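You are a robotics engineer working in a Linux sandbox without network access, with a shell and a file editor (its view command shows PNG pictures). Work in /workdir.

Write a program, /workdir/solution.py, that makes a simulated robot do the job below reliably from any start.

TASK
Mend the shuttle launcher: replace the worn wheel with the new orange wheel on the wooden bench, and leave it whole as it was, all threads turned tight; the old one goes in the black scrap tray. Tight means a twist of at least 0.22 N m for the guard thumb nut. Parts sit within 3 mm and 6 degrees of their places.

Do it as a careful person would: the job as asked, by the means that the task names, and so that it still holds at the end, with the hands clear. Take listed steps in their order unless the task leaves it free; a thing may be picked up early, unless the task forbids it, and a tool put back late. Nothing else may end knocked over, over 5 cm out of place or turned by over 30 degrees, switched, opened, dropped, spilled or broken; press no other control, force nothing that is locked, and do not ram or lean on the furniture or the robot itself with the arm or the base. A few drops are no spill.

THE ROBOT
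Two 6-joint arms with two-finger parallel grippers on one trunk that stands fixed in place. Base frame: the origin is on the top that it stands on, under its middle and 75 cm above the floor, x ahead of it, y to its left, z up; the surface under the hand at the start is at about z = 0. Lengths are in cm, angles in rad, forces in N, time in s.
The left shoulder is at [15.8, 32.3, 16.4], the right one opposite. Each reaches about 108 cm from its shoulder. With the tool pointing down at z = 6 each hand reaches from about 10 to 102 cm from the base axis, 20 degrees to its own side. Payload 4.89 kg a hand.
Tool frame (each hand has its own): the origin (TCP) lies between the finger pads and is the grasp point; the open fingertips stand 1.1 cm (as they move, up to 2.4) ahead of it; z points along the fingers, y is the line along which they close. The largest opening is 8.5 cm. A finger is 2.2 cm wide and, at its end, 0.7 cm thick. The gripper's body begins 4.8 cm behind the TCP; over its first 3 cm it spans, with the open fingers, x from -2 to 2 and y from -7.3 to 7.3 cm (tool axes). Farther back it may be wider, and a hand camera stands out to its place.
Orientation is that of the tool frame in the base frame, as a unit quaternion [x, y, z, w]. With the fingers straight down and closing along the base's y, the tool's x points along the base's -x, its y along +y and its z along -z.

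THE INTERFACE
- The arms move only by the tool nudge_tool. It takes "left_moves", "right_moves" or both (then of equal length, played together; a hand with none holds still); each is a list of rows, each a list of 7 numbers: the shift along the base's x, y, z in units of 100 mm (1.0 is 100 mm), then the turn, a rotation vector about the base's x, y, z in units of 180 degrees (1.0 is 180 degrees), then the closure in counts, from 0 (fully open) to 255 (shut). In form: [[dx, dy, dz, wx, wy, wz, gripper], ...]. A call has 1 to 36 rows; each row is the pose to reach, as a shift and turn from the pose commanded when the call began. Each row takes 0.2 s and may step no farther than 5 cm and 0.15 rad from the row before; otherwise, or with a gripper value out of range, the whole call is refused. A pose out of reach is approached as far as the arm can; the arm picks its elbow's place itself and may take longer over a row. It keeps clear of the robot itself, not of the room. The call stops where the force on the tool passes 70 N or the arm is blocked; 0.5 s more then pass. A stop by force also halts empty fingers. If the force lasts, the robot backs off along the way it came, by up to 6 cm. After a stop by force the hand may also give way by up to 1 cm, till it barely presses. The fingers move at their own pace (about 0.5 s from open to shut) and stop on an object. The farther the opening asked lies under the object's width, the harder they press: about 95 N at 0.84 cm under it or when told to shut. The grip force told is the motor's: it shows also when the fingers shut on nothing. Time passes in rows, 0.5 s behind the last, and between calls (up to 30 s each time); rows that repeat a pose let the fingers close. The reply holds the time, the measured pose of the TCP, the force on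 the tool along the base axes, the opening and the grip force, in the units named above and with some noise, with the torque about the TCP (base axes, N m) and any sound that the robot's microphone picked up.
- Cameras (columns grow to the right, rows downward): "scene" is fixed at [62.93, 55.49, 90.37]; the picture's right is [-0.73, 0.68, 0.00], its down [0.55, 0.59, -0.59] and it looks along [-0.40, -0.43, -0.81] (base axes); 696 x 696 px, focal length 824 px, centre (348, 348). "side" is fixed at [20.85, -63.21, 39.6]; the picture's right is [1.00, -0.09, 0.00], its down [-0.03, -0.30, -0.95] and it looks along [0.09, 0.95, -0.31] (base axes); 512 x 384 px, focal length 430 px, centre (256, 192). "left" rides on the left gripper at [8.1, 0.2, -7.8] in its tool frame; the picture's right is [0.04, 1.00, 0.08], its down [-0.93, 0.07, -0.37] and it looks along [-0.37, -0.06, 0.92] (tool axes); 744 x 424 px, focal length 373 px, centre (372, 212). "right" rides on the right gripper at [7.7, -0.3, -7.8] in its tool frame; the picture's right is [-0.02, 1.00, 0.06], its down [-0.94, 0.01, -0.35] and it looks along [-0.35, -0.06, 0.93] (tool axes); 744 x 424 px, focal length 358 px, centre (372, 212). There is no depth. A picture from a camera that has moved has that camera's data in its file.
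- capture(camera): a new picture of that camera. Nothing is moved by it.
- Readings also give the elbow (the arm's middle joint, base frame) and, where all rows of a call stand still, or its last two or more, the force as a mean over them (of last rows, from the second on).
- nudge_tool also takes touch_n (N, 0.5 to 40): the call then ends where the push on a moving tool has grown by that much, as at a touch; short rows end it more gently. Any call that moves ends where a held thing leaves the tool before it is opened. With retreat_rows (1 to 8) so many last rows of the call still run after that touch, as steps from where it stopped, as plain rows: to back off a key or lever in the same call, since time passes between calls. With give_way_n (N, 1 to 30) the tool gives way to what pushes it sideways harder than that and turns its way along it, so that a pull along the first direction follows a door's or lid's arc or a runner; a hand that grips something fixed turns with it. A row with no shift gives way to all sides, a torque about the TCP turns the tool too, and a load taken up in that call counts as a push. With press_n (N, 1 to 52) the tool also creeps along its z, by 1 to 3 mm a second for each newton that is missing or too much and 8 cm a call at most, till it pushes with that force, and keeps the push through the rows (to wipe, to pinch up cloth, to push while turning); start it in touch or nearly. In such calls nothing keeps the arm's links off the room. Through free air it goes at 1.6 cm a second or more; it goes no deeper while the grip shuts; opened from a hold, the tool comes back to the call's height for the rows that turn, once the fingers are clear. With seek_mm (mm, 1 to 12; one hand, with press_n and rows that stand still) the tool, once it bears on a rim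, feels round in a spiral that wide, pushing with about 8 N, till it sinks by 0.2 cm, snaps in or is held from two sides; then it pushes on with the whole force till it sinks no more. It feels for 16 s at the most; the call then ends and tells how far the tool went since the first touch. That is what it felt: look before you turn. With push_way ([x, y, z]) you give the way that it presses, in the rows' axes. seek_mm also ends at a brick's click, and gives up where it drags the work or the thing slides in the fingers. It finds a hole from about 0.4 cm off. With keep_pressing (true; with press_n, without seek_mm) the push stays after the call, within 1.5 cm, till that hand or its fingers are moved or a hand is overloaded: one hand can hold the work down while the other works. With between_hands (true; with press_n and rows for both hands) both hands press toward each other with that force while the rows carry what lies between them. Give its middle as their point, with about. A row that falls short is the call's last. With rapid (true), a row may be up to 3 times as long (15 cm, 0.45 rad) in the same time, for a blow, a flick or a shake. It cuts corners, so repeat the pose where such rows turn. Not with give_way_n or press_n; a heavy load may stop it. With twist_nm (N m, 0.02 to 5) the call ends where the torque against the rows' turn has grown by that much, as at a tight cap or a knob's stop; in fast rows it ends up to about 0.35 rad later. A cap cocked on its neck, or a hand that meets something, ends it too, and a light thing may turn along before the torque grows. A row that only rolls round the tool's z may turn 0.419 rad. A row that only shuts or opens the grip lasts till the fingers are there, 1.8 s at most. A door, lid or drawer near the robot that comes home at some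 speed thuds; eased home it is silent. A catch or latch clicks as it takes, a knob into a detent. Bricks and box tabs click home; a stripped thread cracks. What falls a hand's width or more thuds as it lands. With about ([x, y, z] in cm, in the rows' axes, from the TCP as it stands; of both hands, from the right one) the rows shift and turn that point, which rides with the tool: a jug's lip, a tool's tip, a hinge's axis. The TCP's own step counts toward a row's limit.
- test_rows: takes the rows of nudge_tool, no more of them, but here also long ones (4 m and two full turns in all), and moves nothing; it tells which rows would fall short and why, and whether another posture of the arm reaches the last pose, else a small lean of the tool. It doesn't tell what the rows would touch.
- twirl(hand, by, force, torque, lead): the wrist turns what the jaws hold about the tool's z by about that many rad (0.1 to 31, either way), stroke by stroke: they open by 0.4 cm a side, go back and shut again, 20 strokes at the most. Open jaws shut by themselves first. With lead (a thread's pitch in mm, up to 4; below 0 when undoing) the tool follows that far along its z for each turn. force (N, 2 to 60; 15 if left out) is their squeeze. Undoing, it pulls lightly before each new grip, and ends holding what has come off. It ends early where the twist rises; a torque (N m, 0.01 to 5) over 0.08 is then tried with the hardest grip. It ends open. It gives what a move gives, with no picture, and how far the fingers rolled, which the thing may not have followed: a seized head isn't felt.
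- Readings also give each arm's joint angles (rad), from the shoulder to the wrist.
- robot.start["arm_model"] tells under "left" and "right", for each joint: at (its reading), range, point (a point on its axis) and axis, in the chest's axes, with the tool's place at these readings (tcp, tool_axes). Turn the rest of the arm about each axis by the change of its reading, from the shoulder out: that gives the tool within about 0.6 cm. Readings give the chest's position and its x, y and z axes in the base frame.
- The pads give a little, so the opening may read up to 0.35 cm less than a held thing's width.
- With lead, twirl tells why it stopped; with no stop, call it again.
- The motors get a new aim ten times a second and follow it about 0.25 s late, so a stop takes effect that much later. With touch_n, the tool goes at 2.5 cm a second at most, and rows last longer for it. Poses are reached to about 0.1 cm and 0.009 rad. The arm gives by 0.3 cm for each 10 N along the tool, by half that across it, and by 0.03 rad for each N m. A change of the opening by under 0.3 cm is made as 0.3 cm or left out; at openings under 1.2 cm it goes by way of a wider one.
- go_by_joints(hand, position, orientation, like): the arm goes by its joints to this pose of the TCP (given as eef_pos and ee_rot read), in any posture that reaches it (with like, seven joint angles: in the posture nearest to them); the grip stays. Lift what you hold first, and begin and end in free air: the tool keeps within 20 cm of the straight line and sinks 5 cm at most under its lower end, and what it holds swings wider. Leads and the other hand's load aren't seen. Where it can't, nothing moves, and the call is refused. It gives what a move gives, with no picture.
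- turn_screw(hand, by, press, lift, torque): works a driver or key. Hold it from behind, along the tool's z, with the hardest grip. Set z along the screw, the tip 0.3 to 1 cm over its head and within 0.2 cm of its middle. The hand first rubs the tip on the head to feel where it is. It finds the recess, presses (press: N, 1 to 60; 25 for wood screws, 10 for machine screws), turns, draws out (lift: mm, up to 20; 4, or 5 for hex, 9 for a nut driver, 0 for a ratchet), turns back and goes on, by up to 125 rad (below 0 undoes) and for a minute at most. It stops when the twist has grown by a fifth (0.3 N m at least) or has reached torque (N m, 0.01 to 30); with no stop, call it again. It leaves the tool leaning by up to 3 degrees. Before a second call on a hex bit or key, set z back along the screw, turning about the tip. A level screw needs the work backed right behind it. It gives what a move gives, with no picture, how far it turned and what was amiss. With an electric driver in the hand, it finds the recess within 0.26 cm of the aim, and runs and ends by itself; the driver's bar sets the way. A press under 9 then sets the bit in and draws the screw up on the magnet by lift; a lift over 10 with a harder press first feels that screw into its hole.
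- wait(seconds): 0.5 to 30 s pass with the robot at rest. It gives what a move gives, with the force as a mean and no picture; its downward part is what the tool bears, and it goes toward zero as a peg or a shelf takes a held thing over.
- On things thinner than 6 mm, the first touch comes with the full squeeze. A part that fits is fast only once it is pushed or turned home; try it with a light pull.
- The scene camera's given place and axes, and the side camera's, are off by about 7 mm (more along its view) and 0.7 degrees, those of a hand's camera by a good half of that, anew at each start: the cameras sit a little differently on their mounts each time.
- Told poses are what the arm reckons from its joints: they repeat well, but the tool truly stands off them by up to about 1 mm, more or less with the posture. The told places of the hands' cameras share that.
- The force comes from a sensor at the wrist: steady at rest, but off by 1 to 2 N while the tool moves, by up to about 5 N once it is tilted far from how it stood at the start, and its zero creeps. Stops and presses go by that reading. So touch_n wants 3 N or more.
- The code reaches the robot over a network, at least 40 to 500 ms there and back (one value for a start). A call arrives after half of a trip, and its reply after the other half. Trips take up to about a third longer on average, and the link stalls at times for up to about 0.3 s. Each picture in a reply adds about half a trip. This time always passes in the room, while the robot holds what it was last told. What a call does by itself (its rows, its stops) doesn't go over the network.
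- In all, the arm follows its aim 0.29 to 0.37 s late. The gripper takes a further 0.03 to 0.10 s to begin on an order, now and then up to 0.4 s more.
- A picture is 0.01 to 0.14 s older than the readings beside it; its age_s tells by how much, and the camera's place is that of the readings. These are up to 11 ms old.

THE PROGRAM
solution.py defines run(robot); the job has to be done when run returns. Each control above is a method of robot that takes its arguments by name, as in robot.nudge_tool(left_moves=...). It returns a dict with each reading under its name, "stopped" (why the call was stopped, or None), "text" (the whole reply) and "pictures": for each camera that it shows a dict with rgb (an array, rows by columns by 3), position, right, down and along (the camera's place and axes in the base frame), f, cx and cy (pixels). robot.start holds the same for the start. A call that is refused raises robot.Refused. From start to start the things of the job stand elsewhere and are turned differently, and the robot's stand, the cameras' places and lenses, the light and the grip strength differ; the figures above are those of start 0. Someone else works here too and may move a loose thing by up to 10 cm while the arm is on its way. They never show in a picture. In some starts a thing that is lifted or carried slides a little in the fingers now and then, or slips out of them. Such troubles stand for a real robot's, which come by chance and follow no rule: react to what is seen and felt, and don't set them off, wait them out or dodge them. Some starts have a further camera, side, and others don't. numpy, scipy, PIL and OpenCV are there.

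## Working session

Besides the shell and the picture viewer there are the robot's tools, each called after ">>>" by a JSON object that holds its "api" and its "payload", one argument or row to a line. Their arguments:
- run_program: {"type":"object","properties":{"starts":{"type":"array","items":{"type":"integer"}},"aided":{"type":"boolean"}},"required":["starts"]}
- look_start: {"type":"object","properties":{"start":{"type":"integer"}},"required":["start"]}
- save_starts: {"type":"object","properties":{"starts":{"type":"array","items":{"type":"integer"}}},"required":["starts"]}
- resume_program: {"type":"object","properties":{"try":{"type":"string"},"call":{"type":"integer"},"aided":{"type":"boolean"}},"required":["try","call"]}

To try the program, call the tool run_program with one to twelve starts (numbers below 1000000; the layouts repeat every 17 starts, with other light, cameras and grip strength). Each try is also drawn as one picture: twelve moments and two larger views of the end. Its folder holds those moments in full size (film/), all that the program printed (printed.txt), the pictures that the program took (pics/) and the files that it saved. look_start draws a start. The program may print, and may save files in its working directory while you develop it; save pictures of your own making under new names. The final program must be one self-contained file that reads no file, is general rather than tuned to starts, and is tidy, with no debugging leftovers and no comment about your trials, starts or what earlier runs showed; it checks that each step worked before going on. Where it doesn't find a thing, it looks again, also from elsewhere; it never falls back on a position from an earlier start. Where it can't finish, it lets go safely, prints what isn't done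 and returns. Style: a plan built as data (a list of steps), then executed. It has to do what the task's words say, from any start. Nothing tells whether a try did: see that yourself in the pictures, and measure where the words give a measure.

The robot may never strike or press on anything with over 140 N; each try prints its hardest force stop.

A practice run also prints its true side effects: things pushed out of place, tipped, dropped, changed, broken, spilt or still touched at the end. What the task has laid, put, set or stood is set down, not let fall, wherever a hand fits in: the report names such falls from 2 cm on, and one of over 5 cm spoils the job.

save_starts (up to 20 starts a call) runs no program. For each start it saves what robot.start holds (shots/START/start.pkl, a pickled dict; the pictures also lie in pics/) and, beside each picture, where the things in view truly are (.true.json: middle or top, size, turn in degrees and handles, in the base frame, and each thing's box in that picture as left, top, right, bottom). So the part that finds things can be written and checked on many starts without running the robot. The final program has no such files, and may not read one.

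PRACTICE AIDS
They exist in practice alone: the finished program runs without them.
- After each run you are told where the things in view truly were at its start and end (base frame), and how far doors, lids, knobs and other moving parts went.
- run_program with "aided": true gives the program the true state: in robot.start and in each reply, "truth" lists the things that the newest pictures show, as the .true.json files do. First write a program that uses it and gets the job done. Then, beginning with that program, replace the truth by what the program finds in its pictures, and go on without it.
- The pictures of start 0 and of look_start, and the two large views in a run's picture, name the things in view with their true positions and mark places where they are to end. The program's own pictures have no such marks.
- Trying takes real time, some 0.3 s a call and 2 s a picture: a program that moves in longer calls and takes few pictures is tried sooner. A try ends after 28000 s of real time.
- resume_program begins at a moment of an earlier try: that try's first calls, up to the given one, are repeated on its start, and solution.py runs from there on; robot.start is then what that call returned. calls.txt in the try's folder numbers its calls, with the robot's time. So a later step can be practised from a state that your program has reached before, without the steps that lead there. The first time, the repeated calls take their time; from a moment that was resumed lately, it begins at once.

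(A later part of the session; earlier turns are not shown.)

View /workdir/v/leaf.jpg

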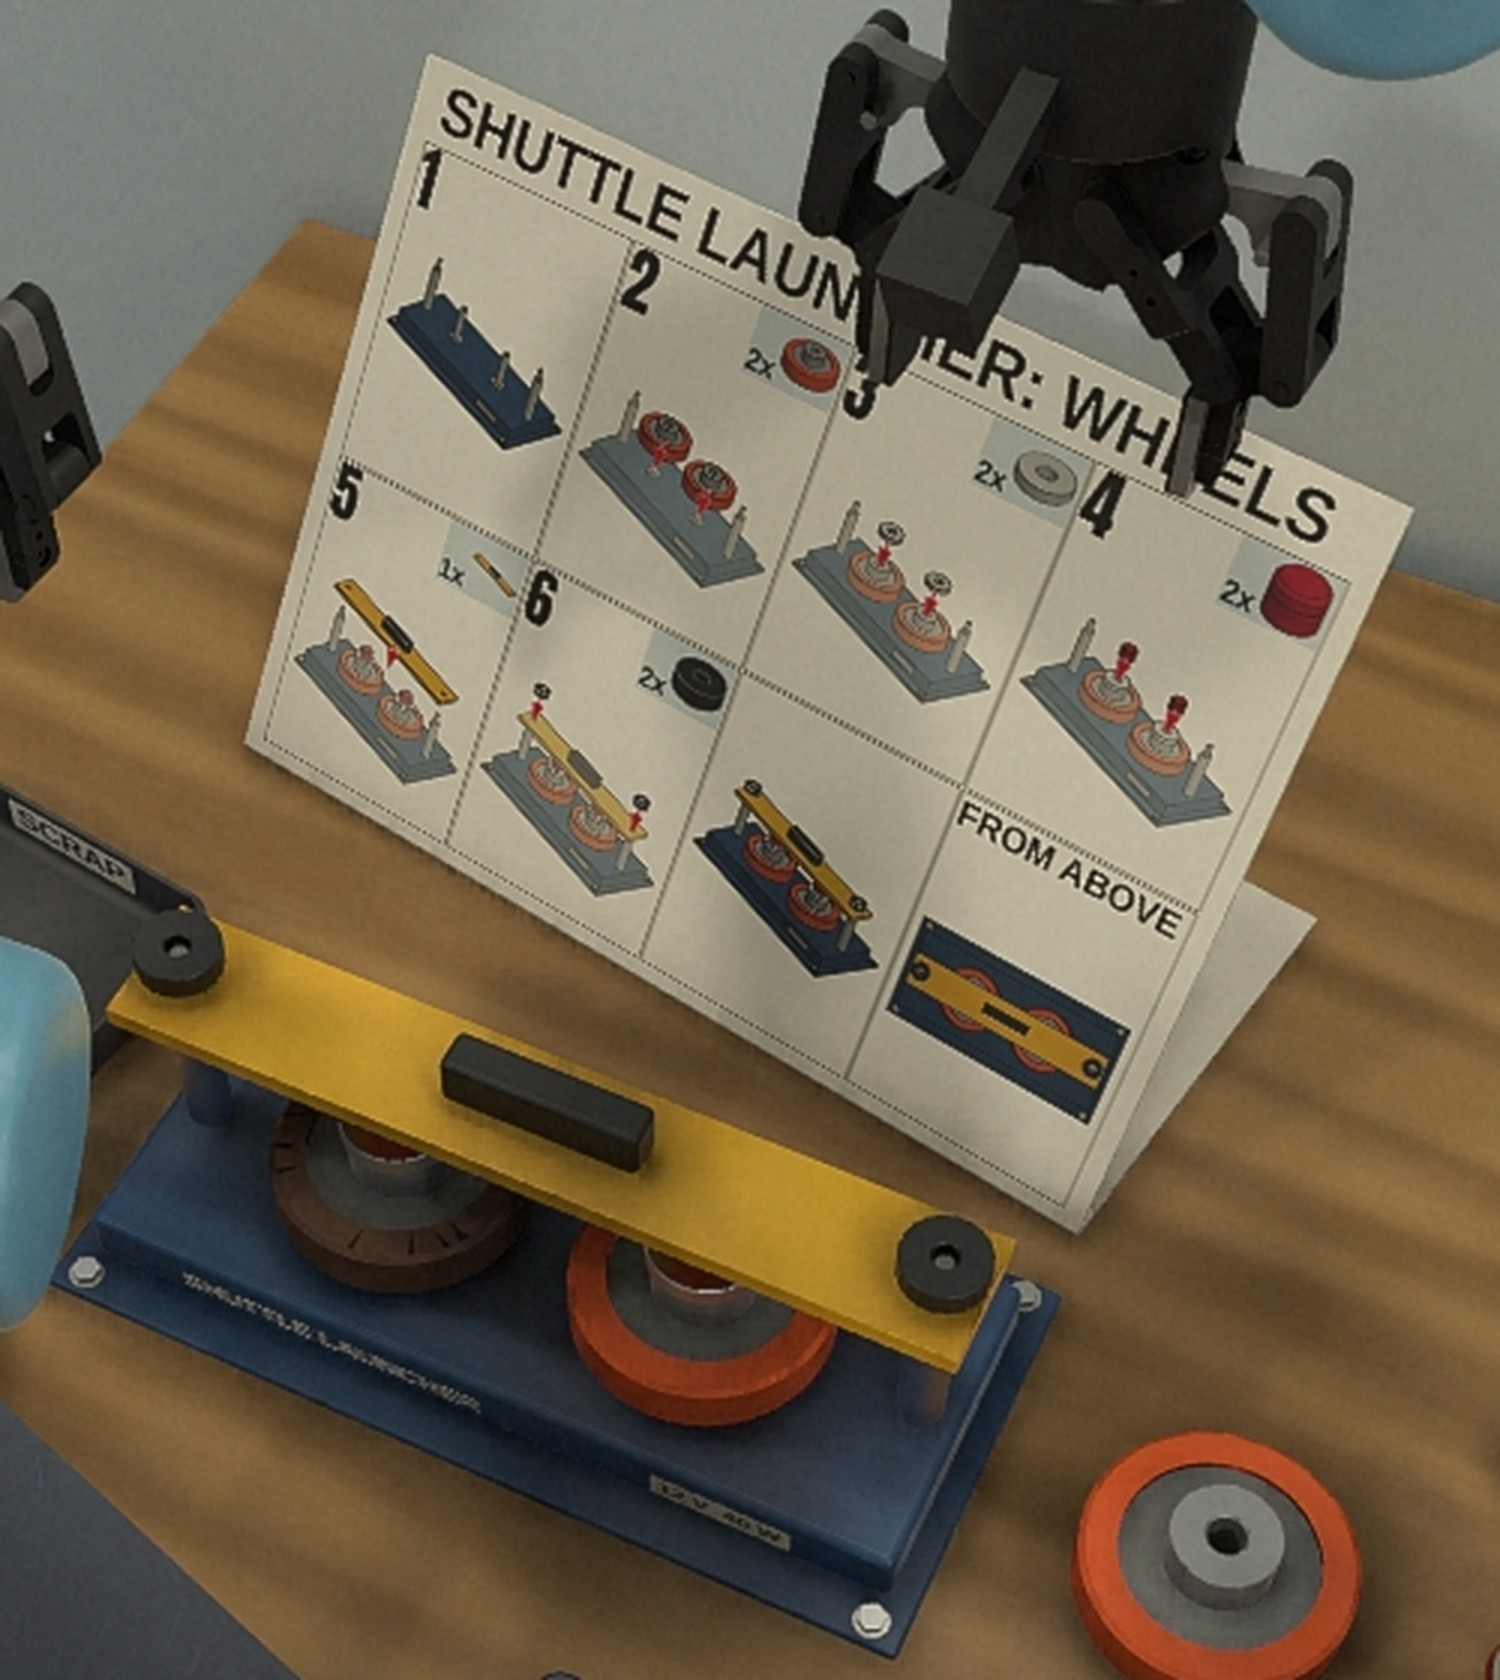

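>>> {"api": "save_starts", "payload": {
  "starts": [17,18,19,20,21,22,23,24,25,26,27,28,29,30,31,32,33,48,65,82]
}}

```text
shots/17: start.pkl, pics/000_scene.true.json, pics/000_right.true.json, pics/000_left.true.json, pics/000_side.true.json
shots/18: start.pkl, pics/000_scene.true.json, pics/000_right.true.json, pics/000_left.true.json, pics/000_side.true.json
shots/19: start.pkl, pics/000_scene.true.json, pics/000_right.true.json, pics/000_left.true.json, pics/000_side.true.json
shots/20: start.pkl, pics/000_scene.true.json, pics/000_right.true.json, pics/000_left.true.json, pics/000_side.true.json
shots/21: start.pkl, pics/000_scene.true.json, pics/000_right.true.json, pics/000_left.true.json, pics/000_side.true.json
shots/22: start.pkl, pics/000_scene.true.json, pics/000_right.true.json, pics/000_left.true.json, pics/000_side.true.json
shots/23: start.pkl, pics/000_scene.true.json, pics/000_right.true.json, pics/000_left.true.json, pics/000_side.true.json
shots/24: start.pkl, pics/000_scene.true.json, pics/000_right.true.json, pics/000_left.true.json, pics/000_side.true.json
shots/25: start.pkl, pics/000_scene.true.json, pics/000_right.true.json, pics/000_left.true.json, pics/000_side.true.json
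shots/26: start.pkl, pics/000_scene.true.json, pics/000_right.true.json, pics/000_left.true.json, pics/000_side.true.json
shots/27: start.pkl, pics/000_scene.true.json, pics/000_right.true.json, pics/000_left.true.json, pics/000_side.true.json
shots/28: start.pkl, pics/000_scene.true.json, pics/000_right.true.json, pics/000_left.true.json, pics/000_side.true.json
shots/29: start.pkl, pics/000_scene.true.json, pics/000_right.true.json, pics/000_left.true.json, pics/000_side.true.json
shots/30: start.pkl, pics/000_scene.true.json, pics/000_right.true.json, pics/000_left.true.json, pics/000_side.true.json
shots/31: start.pkl, pics/000_scene.true.json, pics/000_right.true.json, pics/000_left.true.json, pics/000_side.true.json
shots/32: start.pkl, pics/000_scene.true.json, pics/000_right.true.json, pics/000_left.true.json, pics/000_side.true.json
shots/33: start.pkl, pics/000_scene.true.json, pics/000_right.true.json, pics/000_left.true.json, pics/000_side.true.json
shots/48: start.pkl, pics/000_scene.true.json, pics/000_right.true.json, pics/000_left.true.json, pics/000_side.true.json
shots/65: start.pkl, pics/000_scene.true.json, pics/000_right.true.json, pics/000_left.true.json, pics/000_side.true.json
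shots/82: start.pkl, pics/000_scene.true.json, pics/000_right.true.json, pics/000_left.true.json, pics/000_side.true.json
```

```bash
cd /workdir && cat > truthlib.py <<'E'
import json,pickle,glob,os
import numpy as np
def start(i): return pickle.load(open(f'/workdir/shots/{i}/start.pkl','rb'))
def things(i):
    seen={}
    for f in glob.glob(f'/workdir/shots/{i}/pics/*.true.json'):
        for t in json.load(open(f))['things']:
            seen[(t['name'],tuple(t.get('centre',t.get('top'))))]=t
    return [seen[k] for k in sorted(seen)]
def get(i,name): return [t for t in things(i) if t['name']==name]
def ids(): return sorted(int(x) for x in os.listdir('/workdir/shots'))
E
python3 -c "
from truthlib import *
for i in sorted(ids(),key=lambda i:(i%17,i)):
    d=start(i)
    g=get(i,'wheel guard')[0]
    w=[t for t in get(i,'orange wheel') if t['centre'][2]<3]
    tr=get(i,'black scrap tray')
    n=sorted([t['centre'] for t in get(i,'guard thumb nut')],key=lambda c:c[1])
    ww=get(i,'worn wheel')[0]['centre']
    L=lambda c:round(float(np.hypot(c[0]-6,c[1]-42)),1)
    R=lambda c:round(float(np.hypot(c[0]-6,c[1]+42)),1)
    print(i%17,i,g['centre'],g['size'][0],g['yaw'],'new',w and w[0]['centre'],w and w[0]['tilt'],'tray',tr and tr[0]['top'][:2],'nuts R',[R(c) for c in n],'L',[L(c) for c in n],'worn R/L',R(ww),L(ww),'gR',R(g['centre']),d['left_joint angles'][0],len(d['pictures']))
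"
```

```text
0 0 [27.6, 12.0, 11.6] 30.7 -92.0 new [21.5, -10.5, 1.8] 0 tray [26.1, 37.2] nuts R [45.4, 71.3] L [48.6, 27.5] worn R/L 63.7 32.6 gR 58.2 -0.785 4
0 17 [27.6, 12.0, 11.6] 30.7 -92.0 new [21.5, -10.5, 1.8] 0 tray [26.1, 37.2] nuts R [45.4, 71.3] L [48.6, 27.5] worn R/L 63.7 32.6 gR 58.2 -0.845 4
1 1 [25.7, 43.5, 10.6] 29.8 -89.0 new [20.6, 22.9, 1.2] 0 tray [24.2, 70.0] nuts R [74.8, 100.8] L [23.3, 24.5] worn R/L 93.2 20.8 gR 87.7 -0.637 4
1 18 [25.7, 43.5, 10.6] 29.8 -89.0 new [20.6, 22.9, 1.2] 0 tray [24.2, 70.0] nuts R [74.8, 100.8] L [23.3, 24.5] worn R/L 93.2 20.8 gR 87.7 -0.644 4
2 2 [25.6, 35.7, 10.6] 28.7 -85.0 new [23.5, 7.6, 1.6] 0 tray [] nuts R [68.0, 92.4] L [28.2, 19.6] worn R/L 75.0 23.2 gR 80.1 2.749 4
2 19 [25.6, 35.7, 10.6] 28.7 -85.0 new [23.5, 7.6, 1.6] 0 tray [21.0, 62.0] nuts R [68.0, 92.4] L [28.2, 19.6] worn R/L 75.0 23.2 gR 80.1 -0.613 4
3 3 [27.3, 39.9, 11.1] 29.7 -90.0 new [39.8, 6.5, 1.7] 0 tray [25.2, 67.2] nuts R [71.7, 97.6] L [26.3, 24.2] worn R/L 90.1 21.6 gR 84.6 -0.496 4
3 20 [27.3, 39.9, 11.1] 29.7 -90.0 new [39.8, 6.5, 1.7] 0 tray [25.2, 67.2] nuts R [71.7, 97.6] L [26.3, 24.2] worn R/L 90.1 21.6 gR 84.6 -0.499 4
4 4 [29.7, 46.0, 12.0] 32.1 -93.0 new [30.0, 19.8, 1.8] 0 tray [31.4, 71.7] nuts R [77.1, 105.3] L [25.2, 30.5] worn R/L 97.1 25.9 gR 91.1 -1.271 4
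4 21 [29.7, 46.0, 12.0] 32.1 -93.0 new [30.0, 19.8, 1.8] 0 tray [31.4, 71.7] nuts R [77.1, 105.3] L [25.2, 30.5] worn R/L 97.1 25.9 gR 91.1 -1.264 4
5 5 [23.8, 38.2, 10.8] 29.1 -93.0 new [9.2, 17.2, 1.6] 0 tray [23.6, 65.1] nuts R [69.2, 95.1] L [24.0, 20.7] worn R/L 87.6 18.2 gR 82.2 2.459 4
5 22 [23.8, 38.2, 10.8] 29.1 -93.0 new [9.2, 17.2, 1.6] 0 tray [23.6, 65.1] nuts R [69.2, 95.1] L [24.0, 20.7] worn R/L 87.6 18.2 gR 82.2 -0.609 4
6 6 [23.3, 9.1, 11.4] 31.2 -92.0 new [22.9, -15.1, 1.5] 0 tray [26.0, 35.6] nuts R [40.7, 67.5] L [49.8, 26.0] worn R/L 48.3 42.4 gR 53.9 -0.73 4
6 23 [23.3, 9.1, 11.4] 31.2 -92.0 new [22.9, -15.1, 1.5] 0 tray [26.0, 35.6] nuts R [40.7, 67.5] L [49.8, 26.0] worn R/L 48.3 42.4 gR 53.9 -0.71 4
7 7 [29.2, 40.8, 11.1] 29.9 -93.0 new [28.8, 13.2, 1.6] 0 tray [29.9, 66.4] nuts R [73.0, 99.1] L [26.8, 26.7] worn R/L 80.5 23.9 gR 86.0 -1.546 4
7 24 [29.2, 40.8, 11.1] 29.9 -93.0 new [28.8, 13.2, 1.6] 0 tray [29.9, 66.4] nuts R [73.0, 99.1] L [26.8, 26.7] worn R/L 80.5 23.9 gR 86.0 -1.543 4
8 8 [25.9, 30.9, 11.5] 30.7 -93.0 new [6.0, 20.5, 1.7] 0 tray [25.0, 58.3] nuts R [62.1, 89.1] L [31.4, 20.9] worn R/L 81.2 20.9 gR 75.6 -0.618 4
8 25 [25.9, 30.9, 11.5] 30.7 -93.0 new [6.0, 20.5, 1.7] 0 tray [25.0, 58.3] nuts R [62.1, 89.1] L [31.4, 20.9] worn R/L 81.2 20.9 gR 75.6 2.461 4
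9 9 [23.4, 40.4, 10.9] 30.4 -85.0 new [3.3, 19.2, 1.3] 0 tray [22.5, 67.6] nuts R [71.3, 97.4] L [24.0, 20.2] worn R/L 78.8 19.3 gR 84.2 -0.614 4
9 26 [23.4, 40.4, 10.9] 30.4 -85.0 new [3.3, 19.2, 1.3] 0 tray [22.5, 67.6] nuts R [71.3, 97.4] L [24.0, 20.2] worn R/L 78.8 19.3 gR 84.2 2.457 4
10 10 [26.3, 31.1, 10.1] 29.1 -89.0 new [33.7, 6.8, 0.9] 0 tray [26.6, 58.3] nuts R [63.4, 88.5] L [31.6, 20.1] worn R/L 81.1 20.8 gR 75.9 -0.724 4
10 27 [26.3, 31.1, 10.1] 29.1 -89.0 new [33.7, 6.8, 0.9] 0 tray [26.6, 58.3] nuts R [63.4, 88.5] L [31.6, 20.1] worn R/L 81.1 20.8 gR 75.9 -0.661 4
11 11 [23.3, 38.8, 10.8] 31.1 -92.0 new [21.5, 11.6, 0.9] 0 tray [22.8, 64.9] nuts R [68.9, 96.5] L [24.0, 20.9] worn R/L 76.8 19.4 gR 82.6 -0.55 4
11 28 [23.3, 38.8, 10.8] 31.1 -92.0 new [21.5, 11.6, 0.9] 0 tray [22.8, 64.9] nuts R [68.9, 96.5] L [24.0, 20.9] worn R/L 76.8 19.4 gR 82.6 -0.539 4
12 12 [23.4, 12.4, 11.4] 30.8 -86.0 new [24.8, -12.3, 1.6] 0 tray [23.6, 39.3] nuts R [44.6, 70.1] L [47.1, 22.8] worn R/L 62.6 29.2 gR 57.1 -0.297 4
12 29 [23.4, 12.4, 11.4] 30.8 -86.0 new [24.8, -12.3, 1.6] 0 tray [23.6, 39.3] nuts R [44.6, 70.1] L [47.1, 22.8] worn R/L 62.6 29.2 gR 57.1 -0.489 4
13 13 [24.3, 33.9, 10.2] 28.2 -86.0 new [19.8, 9.6, 1.3] 0 tray [24.8, 58.4] nuts R [66.1, 90.2] L [28.3, 18.1] worn R/L 83.2 18.2 gR 78.1 -0.7 4
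13 30 [24.3, 33.9, 10.2] 28.2 -86.0 new [19.8, 9.6, 1.3] 0 tray [24.8, 58.4] nuts R [66.1, 90.2] L [28.3, 18.1] worn R/L 83.2 18.2 gR 78.1 -0.59 4
14 14 [22.3, 41.2, 10.0] 27.8 -84.0 new [14.7, 15.0, 1.2] 0 tray [17.8, 68.5] nuts R [72.8, 96.8] L [22.0, 19.0] worn R/L 79.8 17.8 gR 84.8 -0.592 4
14 31 [22.3, 41.2, 10.0] 27.8 -84.0 new [14.7, 15.0, 1.2] 0 tray [17.8, 68.4] nuts R [72.8, 96.8] L [22.0, 19.0] worn R/L 79.8 17.8 gR 84.8 -0.644 4
14 48 [22.3, 41.2, 10.0] 27.8 -84.0 new [14.7, 15.0, 1.2] 0 tray [17.8, 68.4] nuts R [72.8, 96.8] L [22.0, 19.0] worn R/L 79.8 17.8 gR 84.8 -0.515 4
14 65 [22.3, 41.2, 10.0] 27.8 -84.0 new [14.7, 15.0, 1.2] 0 tray [17.8, 68.4] nuts R [72.8, 96.8] L [22.0, 19.0] worn R/L 79.8 17.8 gR 84.8 -0.637 4
14 82 [22.3, 41.2, 10.0] 27.8 -84.0 new [14.7, 15.0, 1.2] 0 tray [17.8, 68.4] nuts R [72.8, 96.8] L [22.0, 19.0] worn R/L 79.8 17.8 gR 84.8 -0.576 4
15 15 [29.8, 32.0, 11.1] 30.9 -94.0 new [22.8, 8.1, 1.3] 0 tray [28.7, 58.5] nuts R [64.3, 91.3] L [33.1, 25.0] worn R/L 72.1 28.2 gR 77.7 -1.662 4
15 32 [29.8, 32.0, 11.1] 30.9 -94.0 new [22.8, 8.1, 1.3] 0 tray [28.8, 58.5] nuts R [64.3, 91.3] L [33.1, 25.0] worn R/L 72.1 28.2 gR 77.7 -1.628 4
16 16 [27.0, 16.6, 10.9] 30.2 -93.0 new [18.5, -5.9, 1.3] 0 tray [26.7, 43.9] nuts R [49.5, 75.4] L [43.9, 24.8] worn R/L 56.8 37.4 gR 62.2 -0.738 4
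16 33 [27.0, 16.6, 10.9] 30.2 -93.0 new [18.5, -5.9, 1.3] 0 tray [26.8, 43.9] nuts R [49.4, 75.4] L [44.0, 24.8] worn R/L 56.8 37.4 gR 62.2 -0.803 4
```

```bash
cd /workdir && cat > solution.py <<'E'
import numpy as np, time, os
from scipy.spatial.transform import Rotation as Rot
def run(robot):
    s=robot.start
    print(os.getcwd(), os.listdir('.'))
    print([t['name'] for t in s.get('truth',[])] if isinstance(s.get('truth'),list) else s.get('truth'))
    p=np.array(s['left_eef_pos'])
    for tgt in [(21,53.6,25),(21,53.6,10),(22.8,36,6),(24,39.2,6),(24,39.2,20),(20,42,10),(18,42,10)]:
      for yaw in (0,90,-90,179):
        d=(np.array(tgt)-p)/10
        t=time.time()
        try:
            r=robot.test_rows(left_moves=[[0,0,0,0,0,yaw/180,0],[d[0],d[1],0,0,0,yaw/180,0],[*d,0,0,yaw/180,0]])
            print(tgt,yaw,r if yaw==0 and tgt[2]==25 else r['text'],round(time.time()-t,2))
        except robot.Refused as e: print('refused',e)
    p=np.array(s['right_eef_pos'])
    for y in (38,42,46,50,54):
      for z in (6,12,25):
        d=(np.array([26,y,z])-p)/10
        r=robot.test_rows(right_moves=[[*d,0,0,0,0]])
        print('R',y,z,r['text'])
    def go(tgt,cur):
        d=(np.array(tgt)-cur)/10
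        n=int(np.ceil(np.linalg.norm(d)/0.4))
        return robot.nudge_tool(right_moves=[[*(d*(i+1)/n),0,0,0,0] for i in range(n)])
    r=go((27.1,-1.8,26),p); print(r['text'],list(r),list(r['pictures']))
    r=go((27.1,-1.8,17),np.array((27.1,-1.8,26))); print(r['text'],list(r['pictures']))
    t=time.time()
    r=robot.capture(camera='right'); print(r['text'],list(r),list(r['pictures']),time.time()-t)
    print(r.get('truth'))
    r=robot.wait(seconds=0.5); print(r['text'],list(r), r.get('truth'))
E
```

```text
(no output)
```

>>> {"api": "run_program", "payload": {
  "starts": [0],
  "aided": true
}}

```text
start 0: the program ran to its end; ended at 6 s after 47 calls; force stops 0; side effects: none; picture: runs/003_start0/film.png
truly, at the start (base frame, cm): wheel guard middle [27.6, 12.0, 11.6], turned -92.0 degrees; orange wheel middle [21.5, -10.5, 1.8], turned 129.0 degrees; wheel flange middle [27.9, 17.8, 7.4], turned -92.0 degrees; orange wheel middle [27.4, 6.2, 5.1], turned -92.0 degrees; wheel flange middle [27.4, 6.2, 7.4], turned -92.0 degrees; guard thumb nut middle [28.2, 25.8, 11.7], turned -92.0 degrees; guard thumb nut middle [27.1, -1.8, 11.7], turned -92.0 degrees; worn wheel middle [27.9, 17.8, 5.1], turned -92.0 degrees; black scrap tray top [26.1, 37.2, 0.4], turned -90.0 degrees; leaflet middle [60.3, 20.2, 12.5], turned -79.0 degrees; light switch rocker middle [78.5, 60.1, 44.3], turned to 7.0 degrees (shut -7.0, open 7.0); scrap tray middle [26.1, 37.2, 1.4], turned -90.0 degrees; thread spool middle [28.1, -23.6, 2.6], turned 106.0 degrees; spool cap middle [35.5, -26.4, 0.8], turned 80.0 degrees
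truly, at the end (base frame, cm): wheel guard middle [27.6, 12.0, 11.6], turned -92.0 degrees; orange wheel middle [21.5, -10.5, 1.8], turned 129.0 degrees; wheel flange middle [27.9, 17.8, 7.4], turned -92.0 degrees; orange wheel middle [27.4, 6.2, 5.1], turned -92.0 degrees; wheel flange middle [27.4, 6.2, 7.4], turned -92.0 degrees; guard thumb nut middle [28.2, 25.8, 11.7], turned -92.0 degrees; guard thumb nut middle [27.1, -1.8, 11.7], turned -92.0 degrees; worn wheel middle [27.9, 17.8, 5.1], turned -92.0 degrees; black scrap tray top [26.1, 37.2, 0.4], turned -90.0 degrees; thread spool middle [28.1, -23.6, 2.6], turned 106.0 degrees; spool cap middle [35.5, -26.4, 0.8], turned 80.0 degrees; bronze ring middle [31.8, -33.2, 0.4], turned 81.0 degrees; hand wheel middle [43.6, -31.1, 1.5], turned 93.0 degrees; spool seat middle [23.2, -36.8, 0.5], turned 58.0 degrees; leaflet middle [60.3, 20.2, 12.5], turned -79.0 degrees; light switch rocker middle [78.5, 60.1, 44.3], turned to 7.0 degrees (shut -7.0, open 7.0)
truly, parts that move: light switch rocker turns from -7 (shut) to 7 (open) degrees: 7 at the start, 7 to 7 on the way, 7 at the end
force', 'left_mean force', 'left_wrist_torque', 'left_gripper_width', 'left_finger_force', 'left_joint angles', 'left_elbow', 'right_eef_pos', 'right_ee_rot', 'right_contact_force', 'right_mean force', 'right_wrist_torque', 'right_gripper_width', 'right_finger_force', 'right_joint angles', 'right_elbow', 'chest position', 'chest axes', 'truth', 'pictures'] [{'name': 'wheel guard', 'centre': [27.6, 12.0, 11.6], 'size': [30.7, 4.9, 2.9], 'yaw': -92.0, 'tilt': 0, 'foot_top_z': [10.1, 13.0]}, {'name': 'orange wheel', 'centre': [21.5, -10.5, 1.8], 'size': [9.2, 9.2, 3.7], 'yaw': 129.0, 'tilt': 0, 'foot_top_z': [0.0, 3.7]}, {'name':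 'wheel flange', 'centre': [27.9, 17.8, 7.4], 'size': [4.1, 4.1, 0.8], 'yaw': -92.0, 'tilt': 0, 'foot_top_z': [6.9, 7.8]}, {'name': 'orange wheel', 'centre': [27.4, 6.2, 5.1], 'size': [9.2, 9.2, 3.7], 'yaw': -92.0, 'tilt': 0, 'foot_top_z': [3.3, 6.9]}, {'name': 'wheel flange', 'centre': [27.4, 6.2, 7.4], 'size': [4.1, 4.1, 0.8], 'yaw': -92.0, 'tilt': 0, 'foot_top_z': [6.9, 7.8]}, {'name': 'guard thumb nut', 'centre': [28.2, 25.8, 11.7], 'size': [3.1, 3.1, 1.5], 'yaw': -92.0, 'tilt': 0, 'foot_top_z': [10.9, 12.5]}, {'name': 'guard thumb nut', 'centre': [27.1, -1.8, 11.7], 'size': [3.1, 3.1, 1.5], 'yaw': -92.0, 'tilt': 0, 'foot_top_z': [10.9, 12.5]}, {'name': 'worn wheel', 'centre': [27.9, 17.8, 5.1], 'size': [9.2, 9.2, 3.7], 'yaw': -92.0, 'tilt': 0, 'foot_top_z': [3.3, 6.9]}, {'name': 'black scrap tray', 'top': [26.1, 37.2, 0.4], 'size': [12.5, 13.9], 'yaw': -90.0}, {'name': 'thread spool', 'centre': [28.1, -23.6, 2.6], 'size': [3.6, 3.6, 5.2], 'yaw': 106.0, 'tilt': 0, 'foot_top_z': [0.0, 5.2]}, {'name': 'spool cap', 'centre': [35.5, -26.4, 0.8], 'size': [3.0, 3.0, 1.6], 'yaw': 80.0, 'tilt': 0, 'foot_top_z': [0.0, 1.6]}, {'name': 'bronze ring', 'centre': [31.8, -33.2, 0.4], 'size': [3.1, 3.1, 0.8], 'yaw': 81.0, 'tilt': 0, 'foot_top_z': [0.0, 0.8]}, {'name': 'hand wheel', 'centre': [43.6, -31.1, 1.5], 'size': [7.9, 7.9, 2.9], 'yaw': 93.0, 'tilt': 0, 'foot_top_z': [0.0, 2.9]}, {'name': 'spool seat', 'centre': [23.2, -36.8, 0.5], 'size': [4.7, 4.7, 1.0], 'yaw': 58.0, 'tilt': 0, 'foot_top_z': [0.0, 1.0]}, {'name': 'leaflet', 'centre': [60.3, 20.2, 12.5], 'size': [39.5, 18.1, 25.0], 'yaw': -79.0, 'tilt': 0, 'foot_top_z': [0.0, 25.0]}, {'name': 'light switch rocker', 'centre': [78.5, 60.1, 44.3], 'handles': [[78.6, 60.1, 42.2]], 'moves': 'turns', 'axis': [-0.04, -1.0, 0.0], 'pivot':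 [78.6, 60.1, 44.3], 'now': 7.0, 'shut_open': [-7.0, 7.0]}]
```

```bash
cd /workdir && ls -R runs/003_start0 | head -50; cut -c1-520 runs/003_start0/printed.txt | head -110; tail -5 runs/003_start0/calls.txt
```

```text
runs/003_start0:
calls.txt
film
film.png
pics
printed.txt
solution.py

runs/003_start0/film:
00_0s.png
01_0s.png
02_0s.png
03_5s.png
04_5s.png
05_5s.png
06_5s.png
07_5s.png
08_5s.png
09_6s.png
10_6s.png
11_6s.png

runs/003_start0/pics:
000_left.json
000_left.png
000_right.json
000_right.png
000_scene.json
000_scene.png
000_side.json
000_side.png
047_right.json
047_right.png
/workdir/runs/003_start0 ['.link', 'solution.py', 'printed.txt', 'pics']
['wheel guard', 'orange wheel', 'wheel flange', 'orange wheel', 'wheel flange', 'guard thumb nut', 'guard thumb nut', 'worn wheel', 'black scrap tray', 'leaflet', 'light switch rocker', 'scrap tray', 'thread spool', 'spool cap']
(21, 53.6, 25) 0 {'stopped': None, 'text': 'every row is in reach', 'every row is in reach': '', 'truth': [{'name': 'wheel guard', 'centre': [27.6, 12.0, 11.6], 'size': [30.7, 4.9, 2.9], 'yaw': -92.0, 'tilt': 0, 'foot_top_z': [10.1, 13.0]}, {'name': 'orange wheel', 'centre': [21.5, -10.5, 1.8], 'size': [9.2, 9.2, 3.7], 'yaw': 129.0, 'tilt': 0, 'foot_top_z': [0.0, 3.7]}, {'name': 'wheel flange', 'centre': [27.9, 17.8, 7.4], 'size': [4.1, 4.1, 0.8], 'yaw': -92.0, 'tilt': 0, 'foot_top_z': [6.9, 7.8]}, {'name': 'orange
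(21, 53.6, 25) 90 every row is in reach 0.08
(21, 53.6, 25) -90 every row is in reach 0.08
(21, 53.6, 25) 179 every row is in reach 0.09
(21, 53.6, 10) 0 left hand would fall short: row 3 (row 3: the arm would meet the robot's body; short by 10.5 cm and 0.0 rad; no clear posture reaches the last pose from here; it does with the tool turned by [-0.192, 0.192, 0.0] rad about the base axes) 0.1
(21, 53.6, 10) 90 left hand would fall short: row 3 (row 3: the arm would meet the robot's body; short by 5.2 cm and 0.0 rad; no clear posture reaches the last pose from here; it does with the tool turned by [-0.192, 0.192, 0.0] rad about the base axes) 0.11
(21, 53.6, 10) -90 left hand would fall short: row 3 (row 3: the arm would meet the robot's body; short by 1.6 cm and 0.0 rad; no clear posture reaches the last pose from here; it does with the tool turned by [0.0, 0.262, 0.0] rad about the base axes) 0.11
(21, 53.6, 10) 179 left hand would fall short: row 3 (row 3: the arm would meet the robot's body; short by 10.7 cm and 0.0 rad; no clear posture reaches the last pose from here; it does with the tool turned by [-0.175, 0.192, 0.0] rad about the base axes) 0.13
(22.8, 36, 6) 0 left hand would fall short: row 3 (row 3: the arm would meet the robot's body; short by 8.9 cm and 0.0 rad; no clear posture reaches the last pose from here; it does with the tool turned by [0.0, 0.524, 0.0] rad about the base axes) 0.1
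(22.8, 36, 6) 90 left hand would fall short: row 3 (row 3: the arm would meet the robot's body; short by 16.6 cm and 0.0 rad; no clear posture reaches the last pose from here; it does with the tool turned by [0.0, 0.262, 0.0] rad about the base axes) 0.12
(22.8, 36, 6) -90 left hand would fall short: row 3 (row 3: the arm would meet the robot's body; short by 16.3 cm and 0.0 rad; no clear posture reaches the last pose from here; it does with the tool turned by [0.0, 0.262, 0.0] rad about the base axes) 0.12
(22.8, 36, 6) 179 left hand would fall short: row 3 (row 3: the arm would meet the robot's body; short by 8.7 cm and 0.0 rad; no clear posture reaches the last pose from here; it does with the tool turned by [0.0, 0.262, 0.0] rad about the base axes) 0.13
(24, 39.2, 6) 0 left hand would fall short: row 3 (row 3: the arm would meet the robot's body; short by 19.2 cm and 0.0 rad; no clear posture reaches the last pose from here; it does with the tool turned by [0.0, 0.262, 0.0] rad about the base axes) 0.1
(24, 39.2, 6) 90 left hand would fall short: row 3 (row 3: the arm would meet the robot's body; short by 22.7 cm and 0.0 rad; no clear posture reaches the last pose from here; it does with the tool turned by [0.0, 0.262, 0.0] rad about the base axes) 0.14
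(24, 39.2, 6) -90 left hand would fall short: row 3 (row 3: the arm would meet the robot's body; short by 14.4 cm and 0.0 rad; no clear posture reaches the last pose from here; it does with the tool turned by [0.0, 0.262, 0.0] rad about the base axes) 0.11
(24, 39.2, 6) 179 left hand would fall short: row 3 (row 3: the arm would meet the robot's body; short by 17.0 cm and 0.0 rad; no clear posture reaches the last pose from here; it does with the tool turned by [-0.175, 0.192, 0.0] rad about the base axes) 0.13
(24, 39.2, 20) 0 left hand would fall short: row 3 (row 3: the arm would meet the robot's body; short by 5.2 cm and 0.0 rad; no clear posture reaches the last pose from here; it does with the tool turned by [-0.192, 0.192, 0.0] rad about the base axes) 0.1
(24, 39.2, 20) 90 left hand would fall short: row 3 (row 3: the arm would meet the robot's body; short by 8.7 cm and 0.0 rad; no clear posture reaches the last pose from here; it does with the tool turned by [0.0, 0.262, 0.0] rad about the base axes) 0.12
(24, 39.2, 20) -90 left hand would fall short: row 3 (row 3: the arm would meet the robot's body; short by 0.4 cm and 0.0 rad; no clear posture reaches the last pose from here; it does with the tool turned by [0.0, 0.262, 0.0] rad about the base axes) 0.11
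(24, 39.2, 20) 179 left hand would fall short: row 3 (row 3: the arm would meet the robot's body; short by 3.0 cm and 0.0 rad; another posture of the arm reaches the last pose) 0.12
(20, 42, 10) 0 left hand would fall short: row 2, 3 (row 2: the arm would meet the robot's body; short by 2.0 cm and 0.0 rad; no clear posture reaches the last pose from here; it does with the tool turned by [0.0, 0.524, 0.0] rad about the base axes) 0.13
(20, 42, 10) 90 left hand would fall short: row 2, 3 (row 2: the arm would meet the robot's body; short by 2.2 cm and 0.0 rad; no clear posture reaches the last pose from here; it does with the tool turned by [0.0, 0.524, 0.0] rad about the base axes) 0.18
(20, 42, 10) -90 left hand would fall short: row 2, 3 (row 2: the arm would meet the robot's body; short by 2.0 cm and 0.0 rad; no clear posture reaches the last pose from here; it does with the tool turned by [0.0, 0.524, 0.0] rad about the base axes) 0.15
(20, 42, 10) 179 left hand would fall short: row 2, 3 (row 2: the arm would meet the robot's body; short by 2.1 cm and 0.0 rad; no clear posture reaches the last pose from here; it does with the tool turned by [0.017, 0.524, 0.0] rad about the base axes) 0.19
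(18, 42, 10) 0 left hand would fall short: row 2, 3 (row 2: the arm would meet the robot's body; short by 4.9 cm and 0.0 rad; no clear posture reaches the last pose from here) 0.12
(18, 42, 10) 90 left hand would fall short: row 2, 3 (row 2: the arm would meet the robot's body; short by 5.2 cm and 0.0 rad; no clear posture reaches the last pose from here) 0.14
(18, 42, 10) -90 left hand would fall short: row 2, 3 (row 2: the arm would meet the robot's body; short by 4.8 cm and 0.0 rad; no clear posture reaches the last pose from here) 0.14
(18, 42, 10) 179 left hand would fall short: row 2, 3 (row 2: the arm would meet the robot's body; short by 5.1 cm and 0.0 rad; no clear posture reaches the last pose from here; it does with the tool turned by [0.384, 0.367, 0.0] rad about the base axes) 0.15
R 38 6 right hand would fall short: row 1 (row 1: the arm would meet the other arm; short by 16.0 cm and 0.0 rad; no clear posture reaches the last pose from here)
R 38 12 right hand would fall short: row 1 (row 1: the arm would meet the other arm; short by 12.0 cm and 0.0 rad; no clear posture reaches the last pose from here)
R 38 25 every row is in reach
R 42 6 right hand would fall short: row 1 (row 1: the arm would meet the other arm; short by 18.2 cm and 0.0 rad; no clear posture reaches the last pose from here)
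R 42 12 right hand would fall short: row 1 (row 1: the arm would meet the other arm; short by 13.0 cm and 0.0 rad; another posture of the arm reaches the last pose)
R 42 25 every row is in reach
R 46 6 right hand would fall short: row 1 (row 1: the arm would meet the other arm; short by 19.5 cm and 0.0 rad; no clear posture reaches the last pose from here; it does with the tool turned by [0.367, 0.367, 0.0] rad about the base axes)
R 46 12 right hand would fall short: row 1 (row 1: the arm would meet the robot's body; short by 0.4 cm and 0.0 rad; no clear posture reaches the last pose from here; it does with the tool turned by [0.262, 0.0, 0.0] rad about the base axes)
R 46 25 right hand would fall short: row 1 (row 1: joint 3 at its end (1 is at the shoulder); short by 5.5 cm and 0.0 rad; no clear posture reaches the last pose from here; it does with the tool turned by [0.524, 0.0, 0.0] rad about the base axes)
R 50 6 right hand would fall short: row 1 (row 1: the arm would meet the other arm; short by 20.5 cm and 0.0 rad; no clear posture reaches the last pose from here)
R 50 12 right hand would fall short: row 1 (row 1: joint 3 at its end (1 is at the shoulder); short by 5.1 cm and 0.0 rad; no clear posture reaches the last pose from here)
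R 50 25 right hand would fall short: row 1 (row 1: joint 3 at its end (1 is at the shoulder); short by 10.4 cm and 0.0 rad; no clear posture reaches the last pose from here)
R 54 6 right hand would fall short: row 1 (row 1: joint 3 at its end (1 is at the shoulder); short by 9.2 cm and 0.0 rad; no clear posture reaches the last pose from here)
R 54 12 right hand would fall short: row 1 (row 1: joint 3 at its end (1 is at the shoulder); short by 10.7 cm and 0.0 rad; no clear posture reaches the last pose from here)
R 54 25 right hand would fall short: row 1 (row 1: joint 3 at its end (1 is at the shoulder); short by 15.0 cm and 0.0 rad; no clear posture reaches the last pose from here)
clock: 4.0
left_eef_pos: [39.26, 56.3, 35.46]
left_ee_rot: [0.001, 1.0, -0.002, -0.002]
left_contact_force: [-0.2, -0.1, -0.3]
left_wrist_torque: [0.01, -0.03, 0.0]
left_gripper_width: 8.51
left_finger_force: 0.0
left_joint angles: [-0.787, -0.368, 0.0, 1.845, 1.471, 1.571, -0.789]
left_elbow: [-4.3, 30.7, 56.11]
right_eef_pos: [27.08, -1.82, 26.01]
right_ee_rot: [0.0, 1.0, 0.0, 0.001]
right_contact_force: [0.7, -0.1, 0.2]
right_wrist_torque: [0.0, 0.08, 0.01]
right_gripper_width: 8.51
right_finger_force: 0.0
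right_joint angles: [0.789, -0.117, 0.0, 1.904, 1.789, 1.571, 0.789]
right_elbow: [2.01, -45.02, 58.61]
right joints allow a turn about the tool's z of: [2.269, -3.84]
chest position: [0.01, -0.01, 16.39]
chest axes: [[1.0, -0.0001, 0.0], [0.0001, 1.0, 0.0], [0.0, 0.0, 1.0]] ['stopped', 'text', 'clock', 'left_eef_pos', 'left_ee_rot', 'left_contact_force', 'left_wrist_torque', 'left_gripper_width', 'left_finger_force', 'left_joint angles', 'left_elbow', 'right_eef_pos', 'right_ee_rot', 'right_contact_force', 'right_wrist_torque', 'right_gripper_width', 'right_finger_force', 'right_joint angles', 'right_elbow', "right joints allow a turn about the tool's z of", 'chest position', 'chest axes', 'truth', 'pictures'] []
clock: 5.3
left_eef_pos: [39.26, 56.31, 35.46]
left_ee_rot: [0.001, 1.0, -0.002, -0.002]
left_contact_force: [-0.2, -0.1, -0.2]
left_wrist_torque: [0.02, -0.03, 0.0]
left_gripper_width: 8.51
left_finger_force: 0.0
left_joint angles: [-0.787, -0.368, 0.0, 1.845, 1.471, 1.571, -0.789]
left_elbow: [-4.3, 30.7, 56.11]
right_eef_pos: [27.09, -1.77, 17.02]
right_ee_rot: [0.0, 1.0, 0.0, 0.0]
right_contact_force: [0.1, 0.1, -0.1]
right_wrist_torque: [-0.04, 0.02, 0.0]
right_gripper_width: 8.51
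right_finger_force: 0.0
right_joint angles: [0.789, -0.038, 0.0, 2.075, 2.037, 1.571, 0.789]
right_elbow: [4.4, -42.6, 58.9]
right joints allow a turn about the tool's z of: [2.269, -3.84]
chest position: [0.01, -0.01, 16.39]
chest axes: [[1.0, 0.0, 0.0], [0.0, 1.0, 0.0], [0.0, 0.0, 1.0]] []
taken ['stopped', 'text', 'taken', 'truth', 'pictures'] ['right'] 0.5690145492553711
[{'name': 'wheel guard', 'centre': [27.6, 12.0, 11.6], 'size': [30.7, 4.9, 2.9], 'yaw': -92.0, 'tilt': 0, 'foot_top_z': [10.1, 13.0]}, {'name': 'orange wheel', 'centre': [21.5, -10.5, 1.8], 'size': [9.2, 9.2, 3.7], 'yaw': 129.0, 'tilt': 0, 'foot_top_z': [0.0, 3.7]}, {'name': 'wheel flange', 'centre': [27.9, 17.8, 7.4], 'size': [4.1, 4.1, 0.8], 'yaw': -92.0, 'tilt': 0, 'foot_top_z': [6.9, 7.8]}, {'name': 'orange wheel', 'centre': [27.4, 6.2, 5.1], 'size': [9.2, 9.2, 3.7], 'yaw': -92.0, 'tilt': 0, 'foot_top_z': [3.3,
clock: 6.5
left_eef_pos: [39.26, 56.31, 35.46]
left_ee_rot: [0.001, 1.0, -0.002, -0.002]
left_contact_force: [0.1, 0.0, -0.2]
left_mean force: [-0.04, 0.07, -0.22]
left_wrist_torque: [0.0, 0.01, 0.0]
left_gripper_width: 8.51
left_finger_force: 0.0
left_joint angles: [-0.787, -0.368, 0.0, 1.845, 1.471, 1.571, -0.789]
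left_elbow: [-4.3, 30.7, 56.11]
right_eef_pos: [27.07, -1.8, 17.03]
right_ee_rot: [0.0, 1.0, 0.0, 0.0]
right_contact_force: [0.2, -0.1, -0.1]
right_mean force: [0.05, 0.09, 0.03]
right_wrist_torque: [0.0, 0.02, 0.01]
right_gripper_width: 8.51
right_finger_force: 0.0
right_joint angles: [0.789, -0.038, 0.0, 2.077, 2.039, 1.571, 0.789]
right_elbow: [4.31, -42.7, 58.9]
chest position: [0.01, -0.01, 16.39]
chest axes: [[1.0, 0.0, 0.0], [0.0, 1.0, 0.0], [0.0, 0.0, 1.0]] ['stopped', 'text', 'clock', 'left_eef_pos', 'left_ee_rot', 'left_contact_force', 'left_mean force', 'left_wrist_torque', 'left_gripper_width', 'left_finger_force', 'left_joint angles', 'left_elbow', 'right_eef_pos', 'right_ee_rot', 'right_contact_force', 'right_mean force', 'right_wrist_torque', 'right_gripper_width', 'right_finger_force', 'right_joint angles', 'right_elbow', 'chest position', 'chest axes', 'truth', 'pictures'] [{'name': 'wheel guard'
43 2.6 s test_rows
44 4.0 s nudge_tool
45 5.3 s nudge_tool
46 5.4 s capture
47 6.5 s wait
```

View /workdir/runs/003_start0/pics/047_right.png

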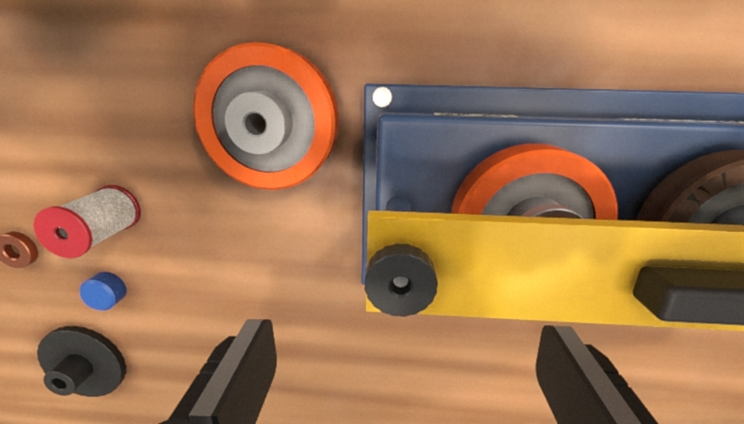

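View /workdir/runs/003_start0/film.png

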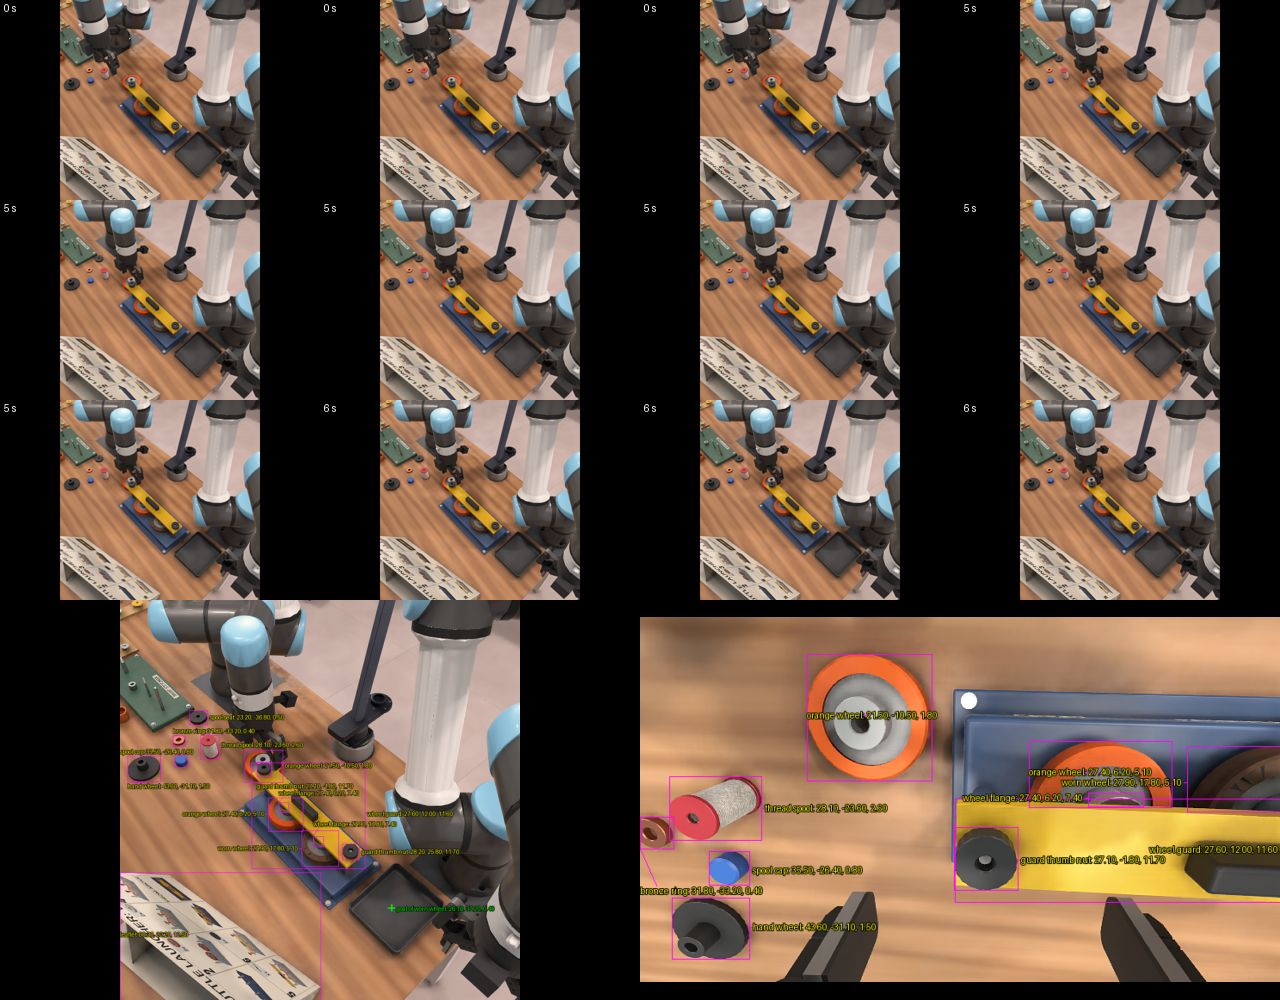

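```bash
cd /workdir && mkdir -p dev && cat > dev/xlib.py <<'E'
import numpy as np, time, os, pickle
from scipy.spatial.transform import Rotation as Rot
np.set_printoptions(precision=2,suppress=True,linewidth=200)
R0=Rot.from_quat([0,1,0,0])
def ori(yaw,tilt=0): return Rot.from_euler('z',yaw,degrees=True)*R0*Rot.from_euler('y',tilt,degrees=True)
STD=('clock','left_','right_','chest','left joints','right joints')
def extra(r): return ' | '.join(l for l in r['text'].split('\n') if not l.startswith(STD))
class H:
    def __init__(s,robot,name):
        s.robot,s.name=robot,name; s.r=robot.start; s.g=s.cnt(s.w) if s.r[name+'_finger_force']<3 else s.cnt(s.w-0.4)
    def cnt(s,w): return float(np.clip(255*(1-w/8.5),0,255))
    p=property(lambda s:np.array(s.r[s.name+'_eef_pos']))
    R=property(lambda s:Rot.from_quat(s.r[s.name+'_ee_rot']))
    w=property(lambda s:s.r[s.name+'_gripper_width'])
    def log(s,tag,r):
        s.r=r; n=s.name
        print(f"{tag} t={r['clock']} p={s.p} q6={r[n+'_joint angles'][6]} F={r.get(n+'_mean force',r[n+'_contact_force'])} T={r[n+'_wrist_torque']} w={s.w} gf={r[n+'_finger_force']} {extra(r)}")
        return r
    def move(s,p=None,R=None,w=None,step=4,astep=0.14,hold=0,tag='mv',d=None,**kw):
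        d=np.array(d,float) if d is not None else np.zeros(3) if p is None else np.array(p)-s.p
        a=np.zeros(3) if R is None else (R*s.R.inv()).as_rotvec()
        if w is not None: s.g=s.cnt(w)
        n=int(min(36-hold,max(1,np.ceil(np.linalg.norm(d)/step),np.ceil(np.linalg.norm(a)/astep))))
        rows=[[*(d*k/n/10),*(a*k/n/np.pi),s.g] for k in list(range(1,n+1))+[n]*hold]
        return s.log(tag,s.robot.nudge_tool(**{s.name+'_moves':rows},**kw))
    def twirl(s,**kw): return s.log(f'twirl {kw}',s.robot.twirl(hand=s.name,**kw))
    def cap(s,cam=None):
        r=s.robot.capture(camera=cam or s.name); s.truth=r.get('truth'); return r['pictures'][cam or s.name]
    def tr(s,*names):
        print('   truth',[(t['name'],t['centre'],t['yaw'],t['tilt'],t['foot_top_z']) for t in s.r['truth'] if t['name'] in names])
E
cat > dev/x1.py <<'E'
def run(robot):
    h=H(robot,'right')
    h.move((27.1,-1.8,17),w=4.5); h.cap()
    for w in (4,3.5,3,2,1.3,5,4.5): h.move(w=w,tag=f'w{w}')
    h.move((27.1,-1.8,11),touch_n=4,step=0.3)
    h.move(d=(0,0,0.35))
    h.cap()
    h.move(w=2.6,hold=2); h.cap(); h.tr('guard thumb nut')
    for k in range(8):
        h.move(R=Rot.from_euler('z',0.04 if k<5 else 0.3)*h.R,hold=2); h.tr('guard thumb nut')
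    h.move(w=4.2)
    h.move(R=ori(0))
    for k in range(8):
        r=h.twirl(by=-3.14,lead=-1.25,force=20); h.tr('guard thumb nut')
        if r['right_finger_force']>5: break
    h.cap()
E
cat dev/xlib.py dev/x1.py > solution.py
```

```text
(no output)
```

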